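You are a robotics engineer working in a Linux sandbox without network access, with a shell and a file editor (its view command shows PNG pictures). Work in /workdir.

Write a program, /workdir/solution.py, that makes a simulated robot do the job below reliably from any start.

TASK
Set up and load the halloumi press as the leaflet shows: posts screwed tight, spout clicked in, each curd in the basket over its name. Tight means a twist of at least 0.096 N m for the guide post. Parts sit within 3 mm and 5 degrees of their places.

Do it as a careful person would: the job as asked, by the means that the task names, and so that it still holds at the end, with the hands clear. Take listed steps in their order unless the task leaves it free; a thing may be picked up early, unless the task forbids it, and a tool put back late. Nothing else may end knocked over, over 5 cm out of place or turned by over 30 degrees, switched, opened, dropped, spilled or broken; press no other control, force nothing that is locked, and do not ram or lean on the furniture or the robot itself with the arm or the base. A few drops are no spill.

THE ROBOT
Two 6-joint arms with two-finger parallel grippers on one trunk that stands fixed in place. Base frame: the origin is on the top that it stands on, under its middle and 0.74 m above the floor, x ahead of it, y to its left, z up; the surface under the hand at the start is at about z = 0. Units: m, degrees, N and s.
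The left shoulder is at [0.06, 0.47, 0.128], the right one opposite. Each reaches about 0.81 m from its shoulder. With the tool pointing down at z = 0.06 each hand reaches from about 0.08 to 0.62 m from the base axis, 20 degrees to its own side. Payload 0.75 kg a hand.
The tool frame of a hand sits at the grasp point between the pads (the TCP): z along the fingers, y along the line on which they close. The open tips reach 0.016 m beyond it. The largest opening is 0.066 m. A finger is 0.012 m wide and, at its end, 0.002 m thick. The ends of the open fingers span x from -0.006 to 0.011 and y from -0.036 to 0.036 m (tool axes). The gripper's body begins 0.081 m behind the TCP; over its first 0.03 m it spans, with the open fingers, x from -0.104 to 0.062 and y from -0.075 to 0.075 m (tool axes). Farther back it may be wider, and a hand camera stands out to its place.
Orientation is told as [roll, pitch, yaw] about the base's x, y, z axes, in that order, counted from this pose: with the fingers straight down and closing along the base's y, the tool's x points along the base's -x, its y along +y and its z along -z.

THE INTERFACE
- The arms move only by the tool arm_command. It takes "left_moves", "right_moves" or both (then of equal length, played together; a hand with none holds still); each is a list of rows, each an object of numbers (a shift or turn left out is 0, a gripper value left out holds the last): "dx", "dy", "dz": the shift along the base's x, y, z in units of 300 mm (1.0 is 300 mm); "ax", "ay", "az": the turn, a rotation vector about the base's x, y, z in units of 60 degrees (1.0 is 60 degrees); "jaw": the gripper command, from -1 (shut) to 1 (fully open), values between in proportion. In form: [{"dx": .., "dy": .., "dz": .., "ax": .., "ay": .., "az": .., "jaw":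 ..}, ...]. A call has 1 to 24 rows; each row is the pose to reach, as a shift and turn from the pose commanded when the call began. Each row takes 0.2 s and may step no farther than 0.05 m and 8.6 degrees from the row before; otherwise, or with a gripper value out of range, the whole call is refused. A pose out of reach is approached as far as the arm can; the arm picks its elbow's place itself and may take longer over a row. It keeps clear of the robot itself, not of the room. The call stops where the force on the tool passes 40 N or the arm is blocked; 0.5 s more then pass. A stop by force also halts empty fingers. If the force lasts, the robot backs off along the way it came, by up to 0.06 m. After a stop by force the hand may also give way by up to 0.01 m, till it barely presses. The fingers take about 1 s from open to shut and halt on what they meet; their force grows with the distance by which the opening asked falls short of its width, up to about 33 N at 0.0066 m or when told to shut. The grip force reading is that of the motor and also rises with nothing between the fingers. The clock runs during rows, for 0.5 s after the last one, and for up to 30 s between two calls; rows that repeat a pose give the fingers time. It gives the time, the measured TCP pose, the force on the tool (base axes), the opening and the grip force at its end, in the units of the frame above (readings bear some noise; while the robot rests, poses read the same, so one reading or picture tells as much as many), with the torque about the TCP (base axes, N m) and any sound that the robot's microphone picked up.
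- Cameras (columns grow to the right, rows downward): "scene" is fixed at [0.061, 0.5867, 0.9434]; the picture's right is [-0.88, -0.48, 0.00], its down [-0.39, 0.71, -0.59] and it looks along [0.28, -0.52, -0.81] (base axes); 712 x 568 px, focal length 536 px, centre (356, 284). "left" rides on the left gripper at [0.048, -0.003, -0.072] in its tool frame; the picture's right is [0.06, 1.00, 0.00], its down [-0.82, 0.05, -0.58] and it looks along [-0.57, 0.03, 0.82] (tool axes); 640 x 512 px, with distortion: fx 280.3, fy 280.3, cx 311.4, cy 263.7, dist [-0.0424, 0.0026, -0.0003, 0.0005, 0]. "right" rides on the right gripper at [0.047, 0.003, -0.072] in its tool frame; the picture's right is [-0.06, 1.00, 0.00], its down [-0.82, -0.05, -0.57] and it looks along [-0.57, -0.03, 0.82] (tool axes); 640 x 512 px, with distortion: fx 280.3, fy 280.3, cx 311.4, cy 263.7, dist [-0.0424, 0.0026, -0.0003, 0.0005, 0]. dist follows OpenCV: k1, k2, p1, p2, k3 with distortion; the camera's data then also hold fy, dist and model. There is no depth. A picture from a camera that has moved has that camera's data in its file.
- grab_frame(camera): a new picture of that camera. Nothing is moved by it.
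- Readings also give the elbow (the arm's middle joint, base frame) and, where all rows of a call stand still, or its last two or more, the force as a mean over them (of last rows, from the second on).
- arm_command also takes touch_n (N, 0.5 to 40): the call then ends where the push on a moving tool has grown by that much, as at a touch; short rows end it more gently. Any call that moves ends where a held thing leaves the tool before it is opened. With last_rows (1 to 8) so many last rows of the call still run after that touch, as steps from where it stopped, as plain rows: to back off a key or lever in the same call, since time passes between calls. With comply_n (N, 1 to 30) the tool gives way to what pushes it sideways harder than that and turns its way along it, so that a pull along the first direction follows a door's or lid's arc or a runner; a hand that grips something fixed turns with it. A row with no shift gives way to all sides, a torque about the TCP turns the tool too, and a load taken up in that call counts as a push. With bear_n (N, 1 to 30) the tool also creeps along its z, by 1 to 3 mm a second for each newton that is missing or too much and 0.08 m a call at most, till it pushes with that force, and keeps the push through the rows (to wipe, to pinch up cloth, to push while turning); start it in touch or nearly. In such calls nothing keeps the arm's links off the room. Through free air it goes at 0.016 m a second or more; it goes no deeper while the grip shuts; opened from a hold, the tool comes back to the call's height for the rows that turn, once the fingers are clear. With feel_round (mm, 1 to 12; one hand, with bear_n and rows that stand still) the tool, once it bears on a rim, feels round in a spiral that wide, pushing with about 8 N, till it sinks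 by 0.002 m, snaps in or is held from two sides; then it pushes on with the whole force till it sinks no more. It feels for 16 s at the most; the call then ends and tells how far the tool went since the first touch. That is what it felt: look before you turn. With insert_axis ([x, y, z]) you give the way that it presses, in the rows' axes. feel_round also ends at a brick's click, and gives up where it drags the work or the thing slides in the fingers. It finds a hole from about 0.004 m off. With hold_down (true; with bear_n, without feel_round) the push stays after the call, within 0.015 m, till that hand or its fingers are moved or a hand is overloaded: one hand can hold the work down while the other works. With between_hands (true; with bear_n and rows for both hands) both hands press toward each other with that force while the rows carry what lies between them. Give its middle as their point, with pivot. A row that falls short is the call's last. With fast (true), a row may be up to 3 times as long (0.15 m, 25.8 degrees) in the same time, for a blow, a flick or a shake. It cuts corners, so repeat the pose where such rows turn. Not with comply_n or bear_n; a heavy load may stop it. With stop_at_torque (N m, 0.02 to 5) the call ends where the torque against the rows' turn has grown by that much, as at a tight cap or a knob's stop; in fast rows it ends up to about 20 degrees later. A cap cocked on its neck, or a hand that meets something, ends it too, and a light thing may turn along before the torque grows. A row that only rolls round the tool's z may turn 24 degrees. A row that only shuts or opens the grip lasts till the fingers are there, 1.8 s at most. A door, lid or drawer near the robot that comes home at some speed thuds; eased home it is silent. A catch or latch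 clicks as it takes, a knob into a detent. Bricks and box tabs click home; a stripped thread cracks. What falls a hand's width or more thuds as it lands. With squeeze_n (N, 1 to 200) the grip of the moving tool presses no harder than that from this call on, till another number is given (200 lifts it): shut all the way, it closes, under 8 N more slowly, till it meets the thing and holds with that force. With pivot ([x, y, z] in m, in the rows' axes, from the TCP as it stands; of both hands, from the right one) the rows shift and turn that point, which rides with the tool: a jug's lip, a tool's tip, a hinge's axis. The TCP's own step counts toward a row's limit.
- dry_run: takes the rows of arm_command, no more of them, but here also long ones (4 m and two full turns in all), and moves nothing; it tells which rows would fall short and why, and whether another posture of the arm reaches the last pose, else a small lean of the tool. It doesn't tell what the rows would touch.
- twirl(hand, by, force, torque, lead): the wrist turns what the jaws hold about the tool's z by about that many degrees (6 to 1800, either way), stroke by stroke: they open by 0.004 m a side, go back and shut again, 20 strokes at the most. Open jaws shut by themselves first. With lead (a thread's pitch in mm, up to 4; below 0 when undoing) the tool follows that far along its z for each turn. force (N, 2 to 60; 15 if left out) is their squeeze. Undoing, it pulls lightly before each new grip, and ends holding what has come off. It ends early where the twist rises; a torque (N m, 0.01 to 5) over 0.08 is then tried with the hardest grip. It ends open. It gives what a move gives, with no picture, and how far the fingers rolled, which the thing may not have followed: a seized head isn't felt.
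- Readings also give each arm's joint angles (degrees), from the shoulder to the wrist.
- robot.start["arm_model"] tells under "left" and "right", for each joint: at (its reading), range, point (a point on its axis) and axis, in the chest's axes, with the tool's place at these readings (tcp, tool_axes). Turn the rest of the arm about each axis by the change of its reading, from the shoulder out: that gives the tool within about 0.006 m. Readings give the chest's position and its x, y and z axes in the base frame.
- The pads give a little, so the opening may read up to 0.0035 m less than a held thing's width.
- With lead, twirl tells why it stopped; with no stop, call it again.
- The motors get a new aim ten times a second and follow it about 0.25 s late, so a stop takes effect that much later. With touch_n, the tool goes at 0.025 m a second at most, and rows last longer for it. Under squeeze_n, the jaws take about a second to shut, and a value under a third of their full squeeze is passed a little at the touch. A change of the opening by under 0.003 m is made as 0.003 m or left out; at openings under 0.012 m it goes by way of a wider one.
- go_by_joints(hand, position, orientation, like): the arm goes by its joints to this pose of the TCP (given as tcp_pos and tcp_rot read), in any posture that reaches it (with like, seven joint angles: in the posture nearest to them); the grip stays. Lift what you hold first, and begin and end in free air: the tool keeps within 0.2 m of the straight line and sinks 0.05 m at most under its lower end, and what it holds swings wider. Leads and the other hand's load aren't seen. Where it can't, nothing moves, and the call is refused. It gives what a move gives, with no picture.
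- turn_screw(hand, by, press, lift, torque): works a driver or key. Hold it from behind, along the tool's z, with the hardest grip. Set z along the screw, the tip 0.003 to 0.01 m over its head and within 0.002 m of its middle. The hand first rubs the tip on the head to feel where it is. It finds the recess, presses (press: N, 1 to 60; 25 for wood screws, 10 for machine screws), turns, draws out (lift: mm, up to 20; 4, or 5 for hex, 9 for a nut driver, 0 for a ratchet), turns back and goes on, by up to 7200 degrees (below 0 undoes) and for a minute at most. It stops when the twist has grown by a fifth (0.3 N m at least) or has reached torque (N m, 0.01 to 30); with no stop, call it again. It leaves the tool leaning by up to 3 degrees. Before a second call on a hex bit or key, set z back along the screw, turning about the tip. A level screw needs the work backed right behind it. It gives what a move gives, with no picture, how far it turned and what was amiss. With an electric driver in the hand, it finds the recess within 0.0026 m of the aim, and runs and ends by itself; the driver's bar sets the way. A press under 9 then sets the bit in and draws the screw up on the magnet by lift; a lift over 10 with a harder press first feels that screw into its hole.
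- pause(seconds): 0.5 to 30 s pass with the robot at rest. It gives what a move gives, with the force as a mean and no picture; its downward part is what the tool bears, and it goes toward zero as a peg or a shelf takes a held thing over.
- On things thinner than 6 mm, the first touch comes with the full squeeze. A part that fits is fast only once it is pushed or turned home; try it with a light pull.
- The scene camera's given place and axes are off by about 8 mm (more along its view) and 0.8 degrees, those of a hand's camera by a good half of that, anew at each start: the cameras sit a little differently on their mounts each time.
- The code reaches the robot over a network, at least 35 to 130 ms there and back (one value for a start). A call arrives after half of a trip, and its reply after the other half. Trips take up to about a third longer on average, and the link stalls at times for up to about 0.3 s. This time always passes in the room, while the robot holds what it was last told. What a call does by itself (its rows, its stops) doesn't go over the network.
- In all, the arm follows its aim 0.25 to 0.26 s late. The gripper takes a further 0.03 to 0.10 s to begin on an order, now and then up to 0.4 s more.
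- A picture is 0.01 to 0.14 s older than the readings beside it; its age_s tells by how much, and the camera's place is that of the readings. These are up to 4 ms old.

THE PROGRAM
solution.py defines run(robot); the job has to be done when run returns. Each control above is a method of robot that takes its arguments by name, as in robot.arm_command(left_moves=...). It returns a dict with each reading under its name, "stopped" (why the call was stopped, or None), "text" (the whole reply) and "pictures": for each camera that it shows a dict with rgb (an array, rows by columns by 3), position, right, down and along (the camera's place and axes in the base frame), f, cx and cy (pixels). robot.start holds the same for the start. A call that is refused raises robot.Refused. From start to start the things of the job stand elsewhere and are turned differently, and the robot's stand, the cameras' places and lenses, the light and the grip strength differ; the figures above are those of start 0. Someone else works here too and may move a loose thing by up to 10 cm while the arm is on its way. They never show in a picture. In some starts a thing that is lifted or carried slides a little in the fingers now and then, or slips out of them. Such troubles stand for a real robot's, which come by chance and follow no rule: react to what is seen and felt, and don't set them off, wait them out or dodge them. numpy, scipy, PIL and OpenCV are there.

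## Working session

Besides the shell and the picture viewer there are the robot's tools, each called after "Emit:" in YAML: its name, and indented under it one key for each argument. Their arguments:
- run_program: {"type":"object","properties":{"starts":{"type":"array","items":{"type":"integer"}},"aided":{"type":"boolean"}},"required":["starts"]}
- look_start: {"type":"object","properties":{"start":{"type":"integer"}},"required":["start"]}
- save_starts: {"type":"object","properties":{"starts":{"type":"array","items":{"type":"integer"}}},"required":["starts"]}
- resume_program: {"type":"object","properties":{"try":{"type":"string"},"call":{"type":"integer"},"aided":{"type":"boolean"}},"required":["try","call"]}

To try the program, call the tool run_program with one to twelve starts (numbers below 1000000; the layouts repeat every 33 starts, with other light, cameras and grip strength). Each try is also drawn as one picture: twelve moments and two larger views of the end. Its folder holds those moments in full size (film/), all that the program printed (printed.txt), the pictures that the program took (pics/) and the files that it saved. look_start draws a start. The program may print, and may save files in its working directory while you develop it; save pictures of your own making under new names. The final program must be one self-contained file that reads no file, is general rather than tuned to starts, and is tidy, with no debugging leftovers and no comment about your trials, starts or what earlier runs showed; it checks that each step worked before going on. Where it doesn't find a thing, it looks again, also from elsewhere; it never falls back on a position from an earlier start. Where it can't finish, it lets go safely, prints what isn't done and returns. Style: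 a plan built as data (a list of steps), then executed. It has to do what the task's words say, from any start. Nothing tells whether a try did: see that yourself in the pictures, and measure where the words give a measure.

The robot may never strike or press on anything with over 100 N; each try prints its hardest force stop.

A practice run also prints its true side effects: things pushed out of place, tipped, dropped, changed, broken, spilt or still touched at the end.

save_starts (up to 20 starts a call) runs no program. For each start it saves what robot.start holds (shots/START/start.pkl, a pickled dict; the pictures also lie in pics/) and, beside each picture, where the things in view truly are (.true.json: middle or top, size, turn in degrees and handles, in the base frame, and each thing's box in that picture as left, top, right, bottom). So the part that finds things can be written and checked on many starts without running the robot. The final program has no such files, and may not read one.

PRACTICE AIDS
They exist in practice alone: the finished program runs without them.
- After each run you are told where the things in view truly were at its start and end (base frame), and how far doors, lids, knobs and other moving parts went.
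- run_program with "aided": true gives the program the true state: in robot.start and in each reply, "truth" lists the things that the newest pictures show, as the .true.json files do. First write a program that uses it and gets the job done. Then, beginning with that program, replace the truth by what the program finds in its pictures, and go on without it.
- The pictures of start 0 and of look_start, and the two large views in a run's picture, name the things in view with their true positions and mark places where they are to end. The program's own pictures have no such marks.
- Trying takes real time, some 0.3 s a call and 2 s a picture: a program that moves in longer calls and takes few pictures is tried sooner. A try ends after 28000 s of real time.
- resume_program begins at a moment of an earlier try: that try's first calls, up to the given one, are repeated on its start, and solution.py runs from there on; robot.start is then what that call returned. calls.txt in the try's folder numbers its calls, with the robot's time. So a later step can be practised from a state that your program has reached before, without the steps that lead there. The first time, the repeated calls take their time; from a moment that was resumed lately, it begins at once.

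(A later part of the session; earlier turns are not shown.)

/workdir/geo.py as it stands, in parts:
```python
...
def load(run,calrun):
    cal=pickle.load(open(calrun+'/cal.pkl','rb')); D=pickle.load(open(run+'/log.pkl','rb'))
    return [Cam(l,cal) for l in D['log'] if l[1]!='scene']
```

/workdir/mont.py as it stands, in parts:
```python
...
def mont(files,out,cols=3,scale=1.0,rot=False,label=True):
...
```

```bash
cd /workdir; cat an4.py sfm.py kin.py dv.py dims.py m4.py mont.py geo.py; cat solution.py
```

```text
# direct BA with kinematic model, using tracks from sfm.pkl
from kin import *
from sfm import camR,skew
import pickle,sys
import scipy.sparse as sp
np.set_printoptions(precision=2,suppress=True,linewidth=170)
def given_mount(st,h):
    m=st['arm_model'][h]; q=np.radians(m['at'])[J6]*SG[h]; p,R,*_=fk(q,h); pic=st['pictures'][h]
    return R.T@(pic['position']-p),R.T@camR(pic)
NP=18
def campose(q,h,y,M):
    g=grav(q,h)
    p,R,P,A,_=fk(q+y[:6]+y[12:18]*g,h); c=p+R@(M[0]+y[6:9]); Rc=R@rv(y[9:12])@M[1]
    Jq=np.vstack([np.cross(A,c-P).T,A.T]); Jm=np.zeros((6,6)); Jm[:3,:3]=R; Jm[3:,3:]=R
    return c,Rc,np.hstack([Jq,Jm,Jq*g])
def solve(D,S,use=None,sag=1e-2,plane=True,slack=(2e-4,5e-4),k0=np.zeros(6)):
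    L=[l for l in D['log'] if l[1]!='scene']; H=[l[1] for l in L]; n=len(L)
    M={h:given_mount(D['start'],h) for h in('right','left')}
    Q=[]
    for l in L:
        h=l[1]; R=camR(l[3])@M[h][1].T; Q.append(ik(l[3]['position']-R@M[h][0],R,readq(l[2],h),h))
    k=S['e']<1.0
    if use is not None: k&=np.isin(S['ci'],use)
    k&=np.bincount(S['pi'][k],minlength=S['pi'].max()+1)[S['pi']]>=2
    ci=S['ci'][k];u,pi=np.unique(S['pi'][k],return_inverse=True);uv=S['uv'][k];X=S['Xall'][u].copy()
    x=np.zeros(2*NP+6*n); x[12:18]=x[NP+12:NP+18]=k0; x0=x.copy()
    pw=1/np.r_[np.tile(np.r_[[.02]*6,[.006]*3,[.008]*3,[sag]*6],2),np.tile(np.repeat(slack,3),n)]**2
    for it,sc in enumerate([30,20,10,5,2,1,.6,.5,.5,.5,.5,.5]):
        C=np.zeros((n,3));R=np.zeros((n,3,3));B=np.zeros((6*n,len(x)))
        for i,h in enumerate(H):
            a=NP*int(h=='left'); c,Rc,Jc=campose(Q[i],h,x[a:a+NP],M[h]); s=x[2*NP+6*i:][:6]
            C[i]=c+s[:3];R[i]=rv(s[3:])@Rc;B[6*i:6*i+6,a:a+NP]=Jc;B[6*i:6*i+6,2*NP+6*i:2*NP+6*i+6]=np.eye(6)
        Y=np.einsum('nji,nj->ni',R[ci],X[pi]-C[ci]); z=Y[:,2].clip(0.02)
        r=(Y[:,:2]/z[:,None]-uv)*280; e=np.linalg.norm(r,axis=1)
        w=np.sqrt(1/(1+(e/sc)**2)*(Y[:,2]>0.04)*(Y[:,2]<1.5))/max(sc*.6,0.3)
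        Jp=np.zeros((len(z),2,3)); Jp[:,0,0]=Jp[:,1,1]=1/z; Jp[:,:,2]=-Y[:,:2]/z[:,None]**2; Jp*=280*w[:,None,None]
        JX=Jp@R[ci].transpose(0,2,1); Jw=JX@skew(X[pi]-C[ci])
        cols=np.concatenate([ci[:,None]*6+np.arange(6),n*6+pi[:,None]*3+np.arange(3)],1)
        Jm=sp.csr_matrix((np.concatenate([-JX,Jw,JX],2).ravel(),(np.repeat(np.arange(2*len(z)),9),np.repeat(cols[:,None],2,1).ravel())),shape=(2*len(z),n*6+3*len(X)))
        Hs=(Jm.T@Jm).tocsr(); g=Jm.T@(r*w[:,None]).ravel()
        Bk=np.zeros((len(X),3,3)); np.add.at(Bk,pi,JX.transpose(0,2,1)@JX)
        if plane and it>7:
            wp=(np.abs(X[:,2])<0.004)/(1+(X[:,2]/0.001)**2)/0.001**2; Bk[:,2,2]+=wp; g[n*6+2::3]+=wp*X[:,2]
        Bi=sp.bsr_matrix((np.linalg.inv(Bk+np.eye(3)*100),np.arange(len(X)),np.arange(len(X)+1))).tocsr()
        Hcp=Hs[:n*6,n*6:];W=Hcp@Bi
        A=B.T@(Hs[:n*6,:n*6].toarray()-(W@Hcp.T).toarray())@B+np.diag(pw)
        dx=-np.linalg.solve(A,B.T@(g[:n*6]-W@g[n*6:])+pw*(x-x0)); x+=dx
        X-=(Bi@(g[n*6:]+Hcp.T@(B@dx))).reshape(-1,3)
    return dict(x=x,X=X,C=C,R=R,e=e,M=M,Q=Q,H=H,cov=np.linalg.inv(A),nobs=np.bincount(pi))
if __name__=='__main__':
  for s in range(3):
    D=pickle.load(open(f'runs/005_start{s}/log.pkl','rb')); S=pickle.load(open(f'runs/005_start{s}/sfm.pkl','rb'))
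    for sag,plane in((1e-2,False),(1e-7,False)):
        o=solve(D,S,sag=sag,plane=plane); x=o['x']; sd=np.sqrt(np.diag(o['cov']))
        sl=x[2*NP:].reshape(-1,6); X=o['X'][o['nobs']>=5]; t=X[np.abs(X[:,2])<0.003]
        print(s,'sag',sag,'err',np.median(o['e']).round(3),'slack',sl[:,:3].std(0)*1e3,np.degrees(sl[:,3:].std(0))*100,'table',len(t),np.linalg.lstsq(np.c_[t[:,:2]-[.35,0],np.ones(len(t))],t[:,2]*1e3,rcond=None)[0])
        for a,h in((0,'right'),(NP,'left')):
            y=x[a:a+NP]; print('   ',np.degrees(y[:6]),y[6:9]*1e3,np.degrees(y[9:12]),np.degrees(y[12:])*100,'+-',np.degrees(sd[a+13:a+17])*100,'given',o['M'][h][0]*1e3)
        if sag>1e-3: pickle.dump(o,open(f'runs/005_start{s}/cal.pkl','wb'))
from kin import *
import pickle, cv2, sys
import scipy.sparse as sp, scipy.sparse.linalg as spl
def camK(p): return np.array([[p['f'],0,p['cx']],[0,p['fy'],p['cy']],[0,0,1]]),np.array(p['dist'])
def camR(p):
    U,_,V=np.linalg.svd(np.c_[p['right'],p['down'],p['along']]); return U@V
def skew(v):
    z=np.zeros(len(v)); return np.stack([np.c_[z,-v[:,2],v[:,1]],np.c_[v[:,2],z,-v[:,0]],np.c_[-v[:,1],v[:,0],z]],1)
def sfm(L):
    n=len(L); masks={}
    for h in set(l[1] for l in L):
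        mx=np.percentile([l[3]['rgb'].max(2) for l in L if l[1]==h],80,axis=0)
        masks[h]=cv2.erode((mx>95).astype(np.uint8),np.ones((11,11)))*255
    sift=cv2.SIFT_create(1500,contrastThreshold=0.02,enable_precise_upscale=True)
    K=[];De=[]
    for l in L:
        k,d=sift.detectAndCompute(cv2.cvtColor(l[3]['rgb'],cv2.COLOR_RGB2GRAY),masks[l[1]])
        K.append(cv2.undistortPoints(np.array([x.pt for x in k])[:,None],*camK(l[3]))[:,0]); De.append(np.sqrt(d/d.sum(1,keepdims=True)).astype(np.float32))
    C0=np.array([l[3]['position'] for l in L]); Rr=np.array([camR(l[3]) for l in L])
    par={}
    def find(a):
        while par.setdefault(a,a)!=a: par[a]=par[par[a]]; a=par[a]
        return a
    done=set()
    for i in range(n):
        d=np.linalg.norm(C0-C0[i],axis=1)+0.2*np.linalg.norm(Rr[:,:,2]-Rr[i,:,2],axis=1)
        for j in np.argsort(d)[1:17]:
            if (j,i) in done: continue
            done.add((i,j))
            S=De[i]@De[j].T; a=S.argmax(1); b=S.argmax(0); s2=np.partition(S,-2,axis=1)
            ok=(b[a]==np.arange(len(a)))&(np.sqrt(2-2*s2[:,-1].clip(0,1))<0.8*np.sqrt(2-2*s2[:,-2].clip(0,1)))
            I=np.where(ok)[0];Jx=a[I]
            if len(I)<15: continue
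            E,m=cv2.findEssentialMat(K[i][I],K[j][Jx],np.eye(3),cv2.USAC_MAGSAC,0.999,0.8/280)
            if m is None or m.sum()<15: continue
            for u,v in zip(I[m[:,0]>0],Jx[m[:,0]>0]): par[find((i,u))]=find((j,v))
    T={}
    for k in list(par): T.setdefault(find(k),[]).append(k)
    T=[t for t in T.values() if len(t)>=3 and len(set(a for a,_ in t))==len(t)]
    ci=np.array([a for t in T for a,_ in t]); pi=np.array([k for k,t in enumerate(T) for _ in t]); uv=np.array([K[a][b] for t in T for a,b in t])
    C=C0.copy();R=Rr.copy()
    def tri():
        d=np.einsum('nij,nj->ni',R[ci],np.c_[uv,np.ones(len(uv))]); d/=np.linalg.norm(d,axis=1)[:,None]
        M=np.eye(3)-d[:,:,None]*d[:,None]; A=np.zeros((len(T),3,3));b=np.zeros((len(T),3))
        np.add.at(A,pi,M); np.add.at(b,pi,np.einsum('nij,nj->ni',M,C[ci]))
        return np.linalg.solve(A+1e-9*np.eye(3),b[...,None])[...,0]
    X=tri()
    for it,sc in enumerate([20,20,10,10,5,5,3,2,2,1,1,1,.6,.6,.6,.6,.5,.5,.5,.5]):
        if it in(3,6,9): X=tri()
        Y=np.einsum('nji,nj->ni',R[ci],X[pi]-C[ci]); z=Y[:,2].clip(0.02)
        r=(Y[:,:2]/z[:,None]-uv)*280; e=np.linalg.norm(r,axis=1)
        w=1/(1+(e/sc)**2)*(Y[:,2]>0.04)*(Y[:,2]<1.5); w=np.sqrt(w)
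        Jp=np.zeros((len(z),2,3)); Jp[:,0,0]=Jp[:,1,1]=1/z; Jp[:,:,2]=-Y[:,:2]/z[:,None]**2; Jp*=280*w[:,None,None]
        JX=Jp@R[ci].transpose(0,2,1); Jw=JX@skew(X[pi]-C[ci])
        Jall=np.concatenate([-JX,Jw,JX],2)
        cols=np.concatenate([ci[:,None]*6+np.arange(6),n*6+pi[:,None]*3+np.arange(3)],1)
        Jm=sp.csr_matrix((Jall.ravel(),(np.repeat(np.arange(2*len(z)),9),np.repeat(cols[:,None],2,1).ravel())),shape=(2*len(z),n*6+3*len(T)))
        H=(Jm.T@Jm).tocsr(); g=Jm.T@(r*w[:,None]).ravel()
        pw=np.tile(np.r_[[1/0.02**2]*3,[1/0.1**2]*3],n)*max(sc**2,0.25)
        g[:n*6]+=pw*np.c_[C-C0,Rot.from_matrix(R@Rr.transpose(0,2,1)).as_rotvec()].ravel()
        Hcc=H[:n*6,:n*6].toarray()+np.diag(pw); Hcp=H[:n*6,n*6:]
        Bk=np.zeros((len(T),3,3)); np.add.at(Bk,pi,JX.transpose(0,2,1)@JX)
        Bi=sp.bsr_matrix((np.linalg.inv(Bk+np.eye(3)*100),np.arange(len(T)),np.arange(len(T)+1))).tocsr()
        W=Hcp@Bi; dc=-np.linalg.solve(Hcc-(W@Hcp.T).toarray(),g[:n*6]-W@g[n*6:]); dp=-Bi@(g[n*6:]+Hcp.T@dc)
        dc=dc.reshape(-1,6); C+=dc[:,:3]; R=Rot.from_rotvec(dc[:,3:]).as_matrix()@R; X+=dp.reshape(-1,3)
    cnt=np.bincount(ci[e<1],minlength=n)
    print('tracks',len(T),'median err',np.median(e),'inl',(e<1).mean(),'min obs',np.sort(cnt)[:8])
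    good=np.bincount(pi[e<1],minlength=len(T))>=4
    return dict(C=C,R=R,X=X[good],cnt=cnt,C0=C0,Rr=Rr,ci=ci,pi=pi,uv=uv,e=e,Xall=X)
if __name__=='__main__':
    for d in sys.argv[1:]:
        L=[l for l in pickle.load(open(d+'/log.pkl','rb'))['log'] if l[1]!='scene']
        pickle.dump(sfm(L),open(d+'/sfm.pkl','wb'))
import numpy as np
from scipy.spatial.transform import Rotation as Rot
R0=np.diag([-1.,1,-1])
def rot(rpy): return Rot.from_euler('xyz',rpy,degrees=True).as_matrix()@R0
def rv(w): return Rot.from_rotvec(w).as_matrix()
def logr(R): return Rot.from_matrix(R).as_rotvec()
J6=[0,1,3,4,5,6]
class Chain:
    def __init__(s,m,chest):
        s.at=np.radians(m['at'])[J6]; s.pt=np.array(m['point'])[J6]+chest; s.ax=np.array(m['axis'])[J6]
        s.ax/=np.linalg.norm(s.ax,axis=1)[:,None]
        s.tcp=np.array(m['tcp'])+chest
        U,_,V=np.linalg.svd(np.array(m['tool_axes']).T); s.R=U@V
    def fk(s,q):
        R=np.eye(3); t=np.zeros(3); P=[];A=[]
        for i in range(6):
            p=R@s.pt[i]+t; a=R@s.ax[i]; P.append(p);A.append(a)
            Q=rv(a*(q[i]-s.at[i])); R=Q@R; t=Q@(t-p)+p
        return R@s.tcp+t,R@s.R,np.array(P),np.array(A)
    def jac(s,q):
        p,R,P,A=s.fk(q); return np.vstack([np.cross(A,p-P).T,A.T])
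    def ik(s,p,R,q):
        q=q.copy()
        for _ in range(20):
            p0,Ra,P,A=s.fk(q); e=np.r_[p-p0,logr(R@Ra.T)]
            if np.abs(e).max()<1e-7:break
            q+=np.linalg.solve(np.vstack([np.cross(A,p0-P).T,A.T]),e)
        return q

def Rz(a): c,s=np.cos(a),np.sin(a); return np.array([[c,-s,0],[s,c,0],[0,0,1]])
def Ry(a): c,s=np.cos(a),np.sin(a); return np.array([[c,0,s],[0,1,0],[-s,0,c]])
LINK=np.array([[0,0,0],[0,0,0],[0.05955,0,0.3],[0,0,0.2],[0,0,0.1],[0,0,0.1047]]); TIP=0.095
SG={'right':np.ones(6),'left':np.array([-1,1,1,-1,1,-1.])}
BASE={'right':np.array([0.06,-0.47,0.128]),'left':np.array([0.06,0.47,0.128])}
def fk(q,h):
    R=np.eye(3); p=BASE[h].copy(); P=[];A=[];Rs=[]
    for i in range(6):
        p=p+R@LINK[i]; y=i in(1,2,4)
        P.append(p);A.append(R[:,1] if y else R[:,2])
        R=R@(Ry(q[i]) if y else Rz(q[i])); Rs.append(R)
    return p+R[:,2]*TIP,R,np.array(P),np.array(A),Rs
def ik(p,R,q,h):
    q=q.copy()
    for _ in range(30):
        p0,Ra,P,A,_=fk(q,h); e=np.r_[p-p0,logr(R@Ra.T)]
        if np.abs(e).max()<1e-7:break
        q+=np.linalg.solve(np.vstack([np.cross(A,p0-P).T,A.T]),e)
    return q
def readq(r,h):
    return ik(np.array(r[h+'_tcp_pos']),rot(r[h+'_tcp_rot']),np.radians(r[h+'_joint angles'])[J6]*SG[h],h)
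MASS=[(1,0.79,[0.02,0,0.22]),(2,0.32,[0,0,0.1]),(3,0.41,[0,0,0.05]),(4,0.115,[0,0,0.047]),(5,0.6,[-0.015,0,0.0])]
def grav(q,h):
    p,R,P,A,Rs=fk(q,h); t=np.zeros(6)
    for l,m,c in MASS:
        x=P[l]+Rs[l]@np.array(c)
        for j in range(l+1): t[j]+=A[j]@np.cross(x-P[j],[0,0,-9.81*m])
    return t
import pickle, types
from core import *
import core
import kin
from an4 import NP
np.set_printoptions(precision=2,suppress=True,linewidth=170)
def refviews(run,calrun):
    from sfm import camR
    cal=pickle.load(open(calrun+'/cal.pkl','rb')); D=pickle.load(open(run+'/log.pkl','rb')); out=[]; arms={}
    for h in HANDS:
        y=cal['x'][NP*int(h=='left'):][:NP]; M=cal['M'][h]
        arms[h]=types.SimpleNamespace(shoulder=kin.BASE[h],offsets=y[:6]+y[12:18]*np.array([0,4,3.4,0,0.1,0]),mount=pose(M[0]+y[6:9],turn(y[9:12])@M[1]),given=pose(*M),hand=h)
    for l in D['log']:
        h=l[1]
        if h=='scene': continue
        q=backward(arms[h].shoulder,pose(l[3]['position'],camR(l[3]))@inverse(arms[h].given))
        v=View(arms[h],l[3],q,l[2][h+'_gripper_width']); v.name=l[0]; out.append(v)
    return out
def overlay(v,items,scale=3,half=None,others=(),flip=True,centre=None):
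    P=[v.project(apply(T,s.points[v.outline(s,T,others)])) for s,T in items]
    A=np.vstack(P) if sum(map(len,P)) else np.array([[320,256.]])
    if half is None: x0,y0,w,h=0,0,640,512
    else:
        c=(A.min(0)+A.max(0))/2 if centre is None else centre; x0=int(np.clip(c[0]-half,0,640-2*half)); y0=int(np.clip(c[1]-half,0,512-2*half)); w=h=2*half
    im=cv2.resize(v.rgb[y0:y0+h,x0:x0+w,::-1],None,fx=scale,fy=scale,interpolation=cv2.INTER_CUBIC)
    for p in P:
        for u in (p-[x0,y0]+.5)*scale-.5: cv2.circle(im,(int(round(u[0]*8)),int(round(u[1]*8))),7,(255,255,0),-1,cv2.LINE_AA,3)
    return cv2.rotate(im,cv2.ROTATE_180) if flip else im
from mont import mont
from dv import *
def fitdims(make,p0,insts,iters=(4,3,3,2,2,2,2,2),sig=3.0):
    """insts: list of [T, views, spread]"""
    names=list(p0); p=np.array([p0[k] for k in names],float); pp=p.copy(); T0=[i[0].copy() for i in insts]
    mk=lambda p: Shape(make(types.SimpleNamespace(**dict(zip(names,p)))),step=2.01371,grain=30)
    for reach in iters:
        s=mk(p); D=np.stack([(mk(p+1e-4*e).points-s.points)/1e-4 for e in np.eye(len(p))],-1)
        n=len(p)+6*len(insts); R=[];O=[];C=[]; K=np.zeros((n,n)); K[:len(p),:len(p)]=np.eye(len(p))/sig**2; err=np.zeros(n); err[:len(p)]=pp-p
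        for k,(T,vs,sp) in enumerate(insts):
            a=len(p)+6*k; K[a:a+6,a:a+6]=np.linalg.inv(sp@sp.T+1e-12*np.eye(6)); err[a:a+6]=twist_between(T,T0[k])
            for v in vs:
                i=v.outline(s,T,most=1500)
                if len(i)<10: continue
                P=apply(T,s.points[i]); px,nr,sl=v.across(P,s.tangents[i]@T[:3,:3].T); o,c=v.find_edges(px,nr,reach)
                r=np.zeros((len(i),n)); r[:,:len(p)]=np.einsum('nd,ndk->nk',sl@T[:3,:3],D[i]); r[:,a:a+6]=np.c_[sl,np.cross(P-T[:3,3],sl)]
                R.append(r);O.append(o);C.append(c)
        R,O,C=map(np.concatenate,(R,O,C)); st=np.zeros(n)
        for _ in range(5):
            m=O-R@st; w=C**2/(1+(m/(0.3*reach))**2)**2; st=np.linalg.solve((R.T*w)@R+K,(R.T*w)@O+K@err)
        p+=st[:len(p)]
        for k,i in enumerate(insts): i[0]=nudged(i[0],st[len(p)+6*k:][:6])
    print({k:round(float(x),2) for k,x in zip(names,p)},'found',np.mean((abs(m)<1)&(C>.3)).round(2),[(i[0][:3,3]*1e3).round(1).tolist() for i in insts])
    return mk(p),dict(zip(names,p))
def near(V,X,d=0.3): return [v for v in V if norm(v.eye-X)<d and v.inside(v.project(np.array(X)),20)]
from dims import *
V6=refviews('runs/006_start0','runs/005_start0'); V5=refviews('runs/005_start0','runs/005_start0'); V=V6[10:]+V5
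Z=0.0012; flat=spread_of(10,10,.01,.01,.01,.01); ims=[]
def inst(x,y,d=0.3,V=V): return [pose((x,y,Z)),near(V,(x,y,0.02),d),flat]
def show(s,I,ks=(1,2)):
    vs=sorted(I[1],key=lambda v:norm(v.eye-I[0][:3,3]))
    for k in ks: ims.append(overlay(vs[k],[(s,I[0])],3,65))
I=[inst(.287,.2645),inst(.4365,.202),inst(.1715,.239)]
s,_=fitdims(lambda p:[lathe([(0,0),(p.r0,0),(p.r1,p.h),(p.r2,p.h),(p.r3,3),(0,3)])],dict(r0=24.5,r1=28.5,h=36,r2=25.5,r3=22),I); show(s,I[0])
I=[inst(.2875,-.5286)]
s,_=fitdims(lambda p:[lathe([(0,0),(p.r0,0),(p.r1,p.h),(p.r2,p.h),(p.r3,3),(0,3)])],dict(r0=23,r1=26.5,h=45,r2=23,r3=20),I); show(s,I[0])
I=[inst(.278,-.384),inst(.4685,-.403,V=V6[10:32])]
s,_=fitdims(lambda p:[lathe([(0,0),(p.r0,0),(p.r1,p.h),(0,p.h)])],dict(r0=20,r1=24,h=43),I[:1]); show(s,I[0])
I=[inst(.4665,-.502)]
s,_=fitdims(lambda p:[lathe([(p.r0,0),(p.r1,0),(p.r1,p.h),(p.r0,p.h),(p.r0,0)])],dict(r0=6.5,r1=25,h=30),I)
I=[inst(.4395,.327,.4,V5),inst(.5535,.263,.4,V5+V6[10:]),inst(.5185,.361,.4,V6[22:31])]
s,_=fitdims(lambda p:[lathe([(0,0),(p.r0,0),(p.r0,p.h0),(p.r1,p.h0),(p.r1,p.h),(0,p.h)])],dict(r0=23.5,h0=6,r1=9,h=30),I); show(s,I[0],(0,));show(s,I[2],(0,))
d=unit(np.array([0.02,-0.12,-0.007]));Rp=orthonormal(np.c_[np.cross([0,0,1],d),np.cross(d,np.cross([0,0,1],d)),d])
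vs=near(V6[10:],(.365,-.5,.01)); T=search(SHAPES['post'],pose((.3532,-.4474,.016),Rp),vs,lattice(spread_of(3,3,yaw=4),(7,7,1,1,1,17)))
I=[[T,vs,spread_of(10,10,3,3,3,5)]]
s,_=fitdims(lambda p:[lathe([(0,0),(p.r0,0),(p.r0,p.h0),(p.r1,p.h0),(p.r1,p.h1),(p.r2,p.h),(0,p.h)]),lathe([(p.rh,0),(p.rh,.01)])],dict(r0=15,h0=12,r1=9,h1=115,r2=6,h=125,rh=4),I); print('post axis',I[0][0][:3,2]*100,np.degrees(np.arcsin(I[0][0][2,2])))
ims.append(overlay(V6[32],[(s,I[0][0])],3,65,centre=V6[32].project(apply(I[0][0],[0,0,.115]))));ims.append(overlay(V6[33],[(s,I[0][0])],3,65,centre=V6[33].project(apply(I[0][0],[0,0,.01]))))
I=[[pose((.193,.088,Z),about_z(-105.7*DEG)),near(V,(.19,.07,0),.25),spread_of(10,10,.01,.01,.01,5)]]
def sp(p):
    W=[box(0,p.a,p.wi,p.w,p.f,p.h),prism([(p.a,p.wi),(p.l,p.ti),(p.l,p.t),(p.a,p.w)],p.f,p.h2)]
    return [prism([(0,-p.w),(p.a,-p.w),(p.l,-p.t),(p.l,p.t),(p.a,p.w),(0,p.w)],0,p.f),*W,*map(mirrored,W)]
s,_=fitdims(sp,dict(a=22,wi=9,w=12,f=3,h=15,l=50,ti=4.5,t=7.5,h2=11),I); show(s,I[0],(0,3))
I=[[pose((.244,-.019,Z),about_z(-1.9*DEG)),near(V,(.244,.05,0),.3),spread_of(10,10,.01,.01,.01,5)]]
s,_=fitdims(lambda p:[box(-p.w,p.w,-p.l,p.l,0,p.h),*[lathe([(p.r,p.h),(p.r,p.h-.5)],0,y,24) for y in(-p.y,p.y)],*[lathe([(p.rp,p.h),(p.rp,p.h1),(p.rt,p.h2),(0,p.h2)],0,y,16) for y in(-p.yp,p.yp)]],dict(w=18,l=176,h=15,r=10.5,y=156,rp=5.5,h1=50,rt=4,h2=55,yp=66),I)
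ims.append(overlay(V6[26],[(s,I[0][0])],3,65,centre=V6[26].project(apply(I[0][0],[0,.15,.01]))));ims.append(overlay(V6[17],[(s,I[0][0])],3,65,centre=V6[17].project(apply(I[0][0],[0,.066,.035]))))
mont(ims,'v/a.png',5)
I=[[pose((.4254,-.0463,Z),about_z(.33*DEG)),near(V,(.4,-.047,0.08),.3)[::2]+V6[43:]+V6[28:31],spread_of(10,10,.01,.01,.01,5)]]
def bd(p):
    S=[box(-p.lx,p.lx,p.l0,p.l1,0,p.lz),box(p.cx,-p.w,p.cwi,p.cw,p.cf,p.ct),lathe([(p.sr,p.d),(p.sr,p.st),(0,p.st)],0,p.sy,16)]
    return [box(-p.w,p.w,-p.l,p.l,p.lz,p.d),box(p.tx,p.bx,-p.tw,p.tw,0,p.tz),box(p.bx,p.bx1,-p.l0,p.l0,0,p.bz),box(p.cx,-p.w,-p.cw,p.cw,p.cb,p.cf),hoop(p.ci,p.co,p.tz,p.cz,p.cc),*[hoop(p.ri,p.ro,p.d,p.rz,0,y*p.ry) for y in(-1.5,-.5,.5,1.5)],*S,*map(mirrored,S)]
s,_=fitdims(bd,dict(lx=55,l0=130,l1=160,lz=64,cx=-70,w=50,cwi=13,cw=16,cf=65,ct=70,sr=4,d=86,st=96,sy=156,l=180,tx=-143,bx=-40,tw=34,tz=6,bx1=-10,bz=8,cb=58,ci=24,co=28.5,cz=10,cc=-108,ri=27,ro=32,rz=91,ry=66),I)
mont([overlay(V6[k],[(s,I[0][0])],2,150,centre=np.array([311,200])) for k in(28,30,44,45,47,49)],'v/b.png',3)
import sys, cv2, numpy as np
def mont(files,out,cols=3,scale=1.0,rot=False,label=True):
    ims=[]
    for f in files:
        im=cv2.imread(f) if isinstance(f,str) else f
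        if rot: im=cv2.rotate(im,cv2.ROTATE_180)
        if scale!=1: im=cv2.resize(im,None,fx=scale,fy=scale,interpolation=cv2.INTER_CUBIC if scale>1 else cv2.INTER_AREA)
        if label and isinstance(f,str):
            cv2.putText(im,f.split('/')[-1][:-4],(4,16),0,0.55,(0,0,0),3); cv2.putText(im,f.split('/')[-1][:-4],(4,16),0,0.55,(255,255,0),1)
        ims.append(im)
    H=max(i.shape[0] for i in ims); W=max(i.shape[1] for i in ims)
    rows=(len(ims)+cols-1)//cols
    m=np.zeros((rows*H,min(cols,len(ims))*W,3),np.uint8)
    for k,i in enumerate(ims): m[k//cols*H:k//cols*H+i.shape[0],k%cols*W:k%cols*W+i.shape[1]]=i
    cv2.imwrite(out,m)
if __name__=='__main__':
    a=sys.argv
    mont(a[5:],a[1],int(a[2]),float(a[3]),a[4]=='1')
from kin import *
from sfm import camR,camK
from an4 import campose,NP,given_mount
import pickle,cv2
class Cam:
    def __init__(s,l,cal):
        h=l[1]; M=cal['M'][h]; R=camR(l[3])@M[1].T; q=ik(l[3]['position']-R@M[0],R,readq(l[2],h),h)
        y=cal['x'][NP*int(h=='left'):][:NP]
        s.C,s.R,_=campose(q,h,y,M); s.K,s.d=camK(l[3]); s.rgb=l[3]['rgb']; s.name=l[0]; s.h=h; s.rd=l[2]
        s.tp,s.tR,*_=fk(q+y[:6],h)
    def proj(s,X):
        Y=(np.atleast_2d(X)-s.C)@s.R
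        x,y=(Y[:,:2]/np.maximum(Y[:,2:],1e-3)).clip(-2.2,2.2).T; r=x*x+y*y; k1,k2,p1,p2,_=s.d; g=1+k1*r+k2*r*r
        return np.c_[x*g+2*p1*x*y+p2*(r+2*x*x),y*g+p1*(r+2*y*y)+2*p2*x*y]*s.K[0,0]+s.K[:2,2]
    def ray(s,uv):
        n=cv2.undistortPoints(np.array(uv,float).reshape(-1,1,2),s.K,s.d)[:,0]
        return np.c_[n,np.ones(len(n))]@s.R.T
    def plane(s,uv,z):
        d=s.ray(uv); return s.C+d*((z-s.C[2])/d[:,2])[:,None]
    def ortho(s,o,ex,ey,w,hh,res):
        u,v=np.meshgrid((np.arange(int(w/res))+.5)*res-w/2,(np.arange(int(hh/res))+.5)*res-hh/2)
        X=np.array(o)+u[...,None]*np.array(ex)+v[...,None]*np.array(ey)
        m=s.proj(X.reshape(-1,3)).reshape(*u.shape,2).astype(np.float32)
        return cv2.remap(s.rgb,m[...,0],m[...,1],cv2.INTER_CUBIC)[...,::-1].copy()
def tri(obs):
    A=np.zeros((3,3));b=np.zeros(3)
    for c,uv in obs:
        d=c.ray(uv)[0]; d/=np.linalg.norm(d); M=np.eye(3)-np.outer(d,d); A+=M;b+=M@c.C
    return np.linalg.solve(A,b)
def load(run,calrun):
    cal=pickle.load(open(calrun+'/cal.pkl','rb')); D=pickle.load(open(run+'/log.pkl','rb'))
    return [Cam(l,cal) for l in D['log'] if l[1]!='scene']
import sys; sys.path.insert(0,'/workdir')
from devlib import *
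def run(robot):
    b=B(robot)
    for h in b.cmd: b.cmd[h]=(b.cmd[h][0]+[0,0,0.008],b.cmd[h][1])
    def look(h,name,X,yaw,pitch,d):
        R=rot([0,pitch,yaw]); c=np.array([0.048,0,-0.072]); v=np.array([-0.36,0,0.93])
        p=np.array(X)-R@(c+v*d)
        up=b.cmd[h][0].copy(); 
        if b.go(h,p,R,check=True,hold=1): b.snap(h,name)
        else: print('no',name,yaw,pitch)
    def via(h,p): b.go(h,p,[0,0,0])
    via('right',[0.3,-0.45,0.25])
    for j in(1,0.5,0,-0.5,-1,1):
        for h in('left','right'):
            b.go(h,*b.cmd[h],jaw=j,hold=5); b.snap(h,'jaw%s'%j)
    via('left',[0.2,0.1,0.2])
    for yaw,pitch in((0,20),(-50,0),(-110,10),(-110,-25),(-50,-25),(0,-20),(60,10)): look('left','spout',[0.19,0.065,0.005],yaw,pitch,0.16)
    via('left',[0.25,0.25,0.2])
    for yaw,pitch in((0,20),(-50,-10),(-90,-30)): look('left','basket',[0.28,0.264,0.02],yaw,pitch,0.17)
    for yaw,pitch in((0,20),(-50,-10),(30,-40)): look('left','follower',[0.433,0.327,0.015],yaw,pitch,0.16)
    via('left',[0.25,0.2,0.2])
    for yaw,pitch in((0,20),(-50,-10),(-90,0)): look('left','beam',[0.243,0.11,0.015],yaw,pitch,0.19)
    via('left',[0.3,0.2,0.22])
    for yaw,pitch in((0,0),(-50,-10),(-60,-40)): look('left','studL',[0.425,0.11,0.09],yaw,pitch,0.16)
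    via('left',[0.3,0.4,0.25])
    for yaw,pitch in((0,20),(50,-10),(-40,-30)): look('right','post',[0.37,-0.5,0.01],yaw,pitch,0.2)
    for yaw,pitch in((0,10),(50,-10),(0,-40)): look('right','weight',[0.46,-0.502,0.02],yaw,pitch,0.17)
    via('right',[0.3,-0.45,0.2])
    for yaw,pitch in((0,20),(-50,-10),(-20,-35)): look('right','cup',[0.281,-0.529,0.03],yaw,pitch,0.17)
    for yaw,pitch in((0,20),(50,-10),(30,-40)): look('right','curd',[0.272,-0.384,0.03],yaw,pitch,0.17)
    via('right',[0.3,-0.2,0.22])
    for yaw,pitch in((0,10),(40,10),(60,-20),(0,-20),(0,-40)): look('right','cradle',[0.36,-0.047,0.075],yaw,pitch,0.16)
    via('right',[0.3,-0.2,0.22])
    for yaw,pitch in((0,0),(50,-10),(60,-40)): look('right','studR',[0.425,-0.205,0.09],yaw,pitch,0.16)
    p=np.array([0.42,-0.15,0.2]); R=rot([0,-25,45])
    b.go('right',p,R)
    def show(t): print(t,((np.array(b.last['right_tcp_pos'])-p)*1e3).round(1),b.last['right_tcp_rot'],b.last['right_wrist_force'])
    show('arr')
    for k in range(3): b.last=robot.pause(seconds=1); show('pause')
    for ax in range(3):
        for s in (1,2,3,4,6,8,7,6,5,4,2,0,-2,0):
            b.go('right',p+np.eye(3)[ax]*s*1e-3,R); show((ax,s))
    b.save()
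```

View /workdir/start0/pics/000_scene.png

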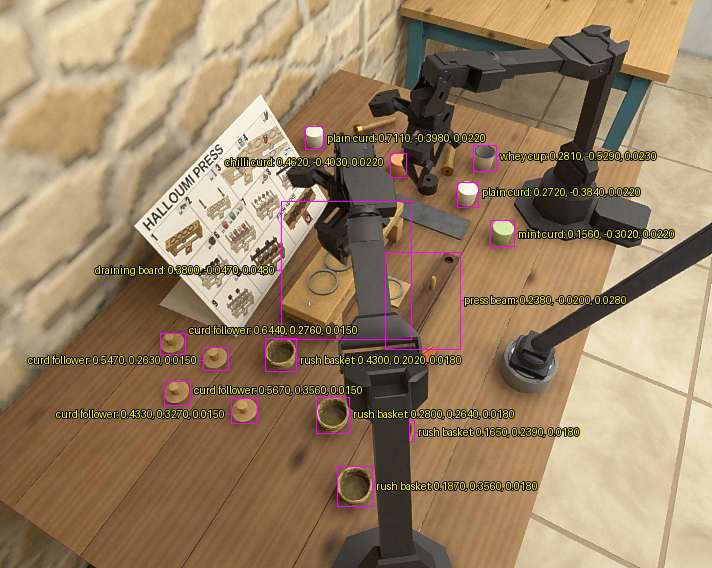

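```bash
cd /workdir; ls runs runs/006_start0 runs/006_start0/pics | head -80; ls v; python3 - <<'E'
import pickle
D=pickle.load(open('runs/006_start0/log.pkl','rb'))
print([(i,l[0],l[1][0]) for i,l in enumerate(D['log'])])
from mont import mont
import cv2
mont([cv2.rotate(D['log'][i][3]['rgb'][...,::-1],cv2.ROTATE_180) for i in (12,20,28,33,45,48)],'v/a.png',3)
E
```

```text
runs:
002_start1
004_start0
005_start0
005_start1
005_start2
006_start0

runs/006_start0:
calls.txt
film
film.png
log.pkl
pics
printed.txt
solution.py

runs/006_start0/pics:
000_left.json
000_left.png
000_right.json
000_right.png
000_scene.json
000_scene.png
003_left.json
003_left.png
006_right.json
006_right.png
008_left.json
008_left.png
010_right.json
010_right.png
013_left.json
013_left.png
015_right.json
015_right.png
017_left.json
017_left.png
020_right.json
020_right.png
022_left.json
022_left.png
024_right.json
024_right.png
027_left.json
027_left.png
029_right.json
029_right.png
034_left.json
034_left.png
037_left.json
037_left.png
041_left.json
041_left.png
044_left.json
044_left.png
047_left.json
047_left.png
051_left.json
051_left.png
055_left.json
055_left.png
059_left.json
059_left.png
063_left.json
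063_left.png
066_left.json
066_left.png
070_left.json
070_left.png
073_left.json
073_left.png
077_left.json
077_left.png
081_left.json
081_left.png
085_left.json
085_left.png
088_left.json
088_left.png
a.png
b.png
leaf.png
scenes0.png
scenes1.png
scenes2.png
[(0, 'jaw1', 'l'), (1, 'jaw1', 'r'), (2, 'jaw0.5', 'l'), (3, 'jaw0.5', 'r'), (4, 'jaw0', 'l'), (5, 'jaw0', 'r'), (6, 'jaw-0.5', 'l'), (7, 'jaw-0.5', 'r'), (8, 'jaw-1', 'l'), (9, 'jaw-1', 'r'), (10, 'jaw1', 'l'), (11, 'jaw1', 'r'), (12, 'spout', 'l'), (13, 'spout', 'l'), (14, 'spout', 'l'), (15, 'spout', 'l'), (16, 'spout', 'l'), (17, 'spout', 'l'), (18, 'spout', 'l'), (19, 'basket', 'l'), (20, 'basket', 'l'), (21, 'basket', 'l'), (22, 'follower', 'l'), (23, 'follower', 'l'), (24, 'follower', 'l'), (25, 'beam', 'l'), (26, 'beam', 'l'), (27, 'beam', 'l'), (28, 'studL', 'l'), (29, 'studL', 'l'), (30, 'studL', 'l'), (31, 'post', 'r'), (32, 'post', 'r'), (33, 'post', 'r'), (34, 'weight', 'r'), (35, 'weight', 'r'), (36, 'weight', 'r'), (37, 'cup', 'r'), (38, 'cup', 'r'), (39, 'cup', 'r'), (40, 'curd', 'r'), (41, 'curd', 'r'), (42, 'curd', 'r'), (43, 'cradle', 'r'), (44, 'cradle', 'r'), (45, 'cradle', 'r'), (46, 'cradle', 'r'), (47, 'cradle', 'r'), (48, 'studR', 'r'), (49, 'studR', 'r'), (50, 'studR', 'r')]
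```

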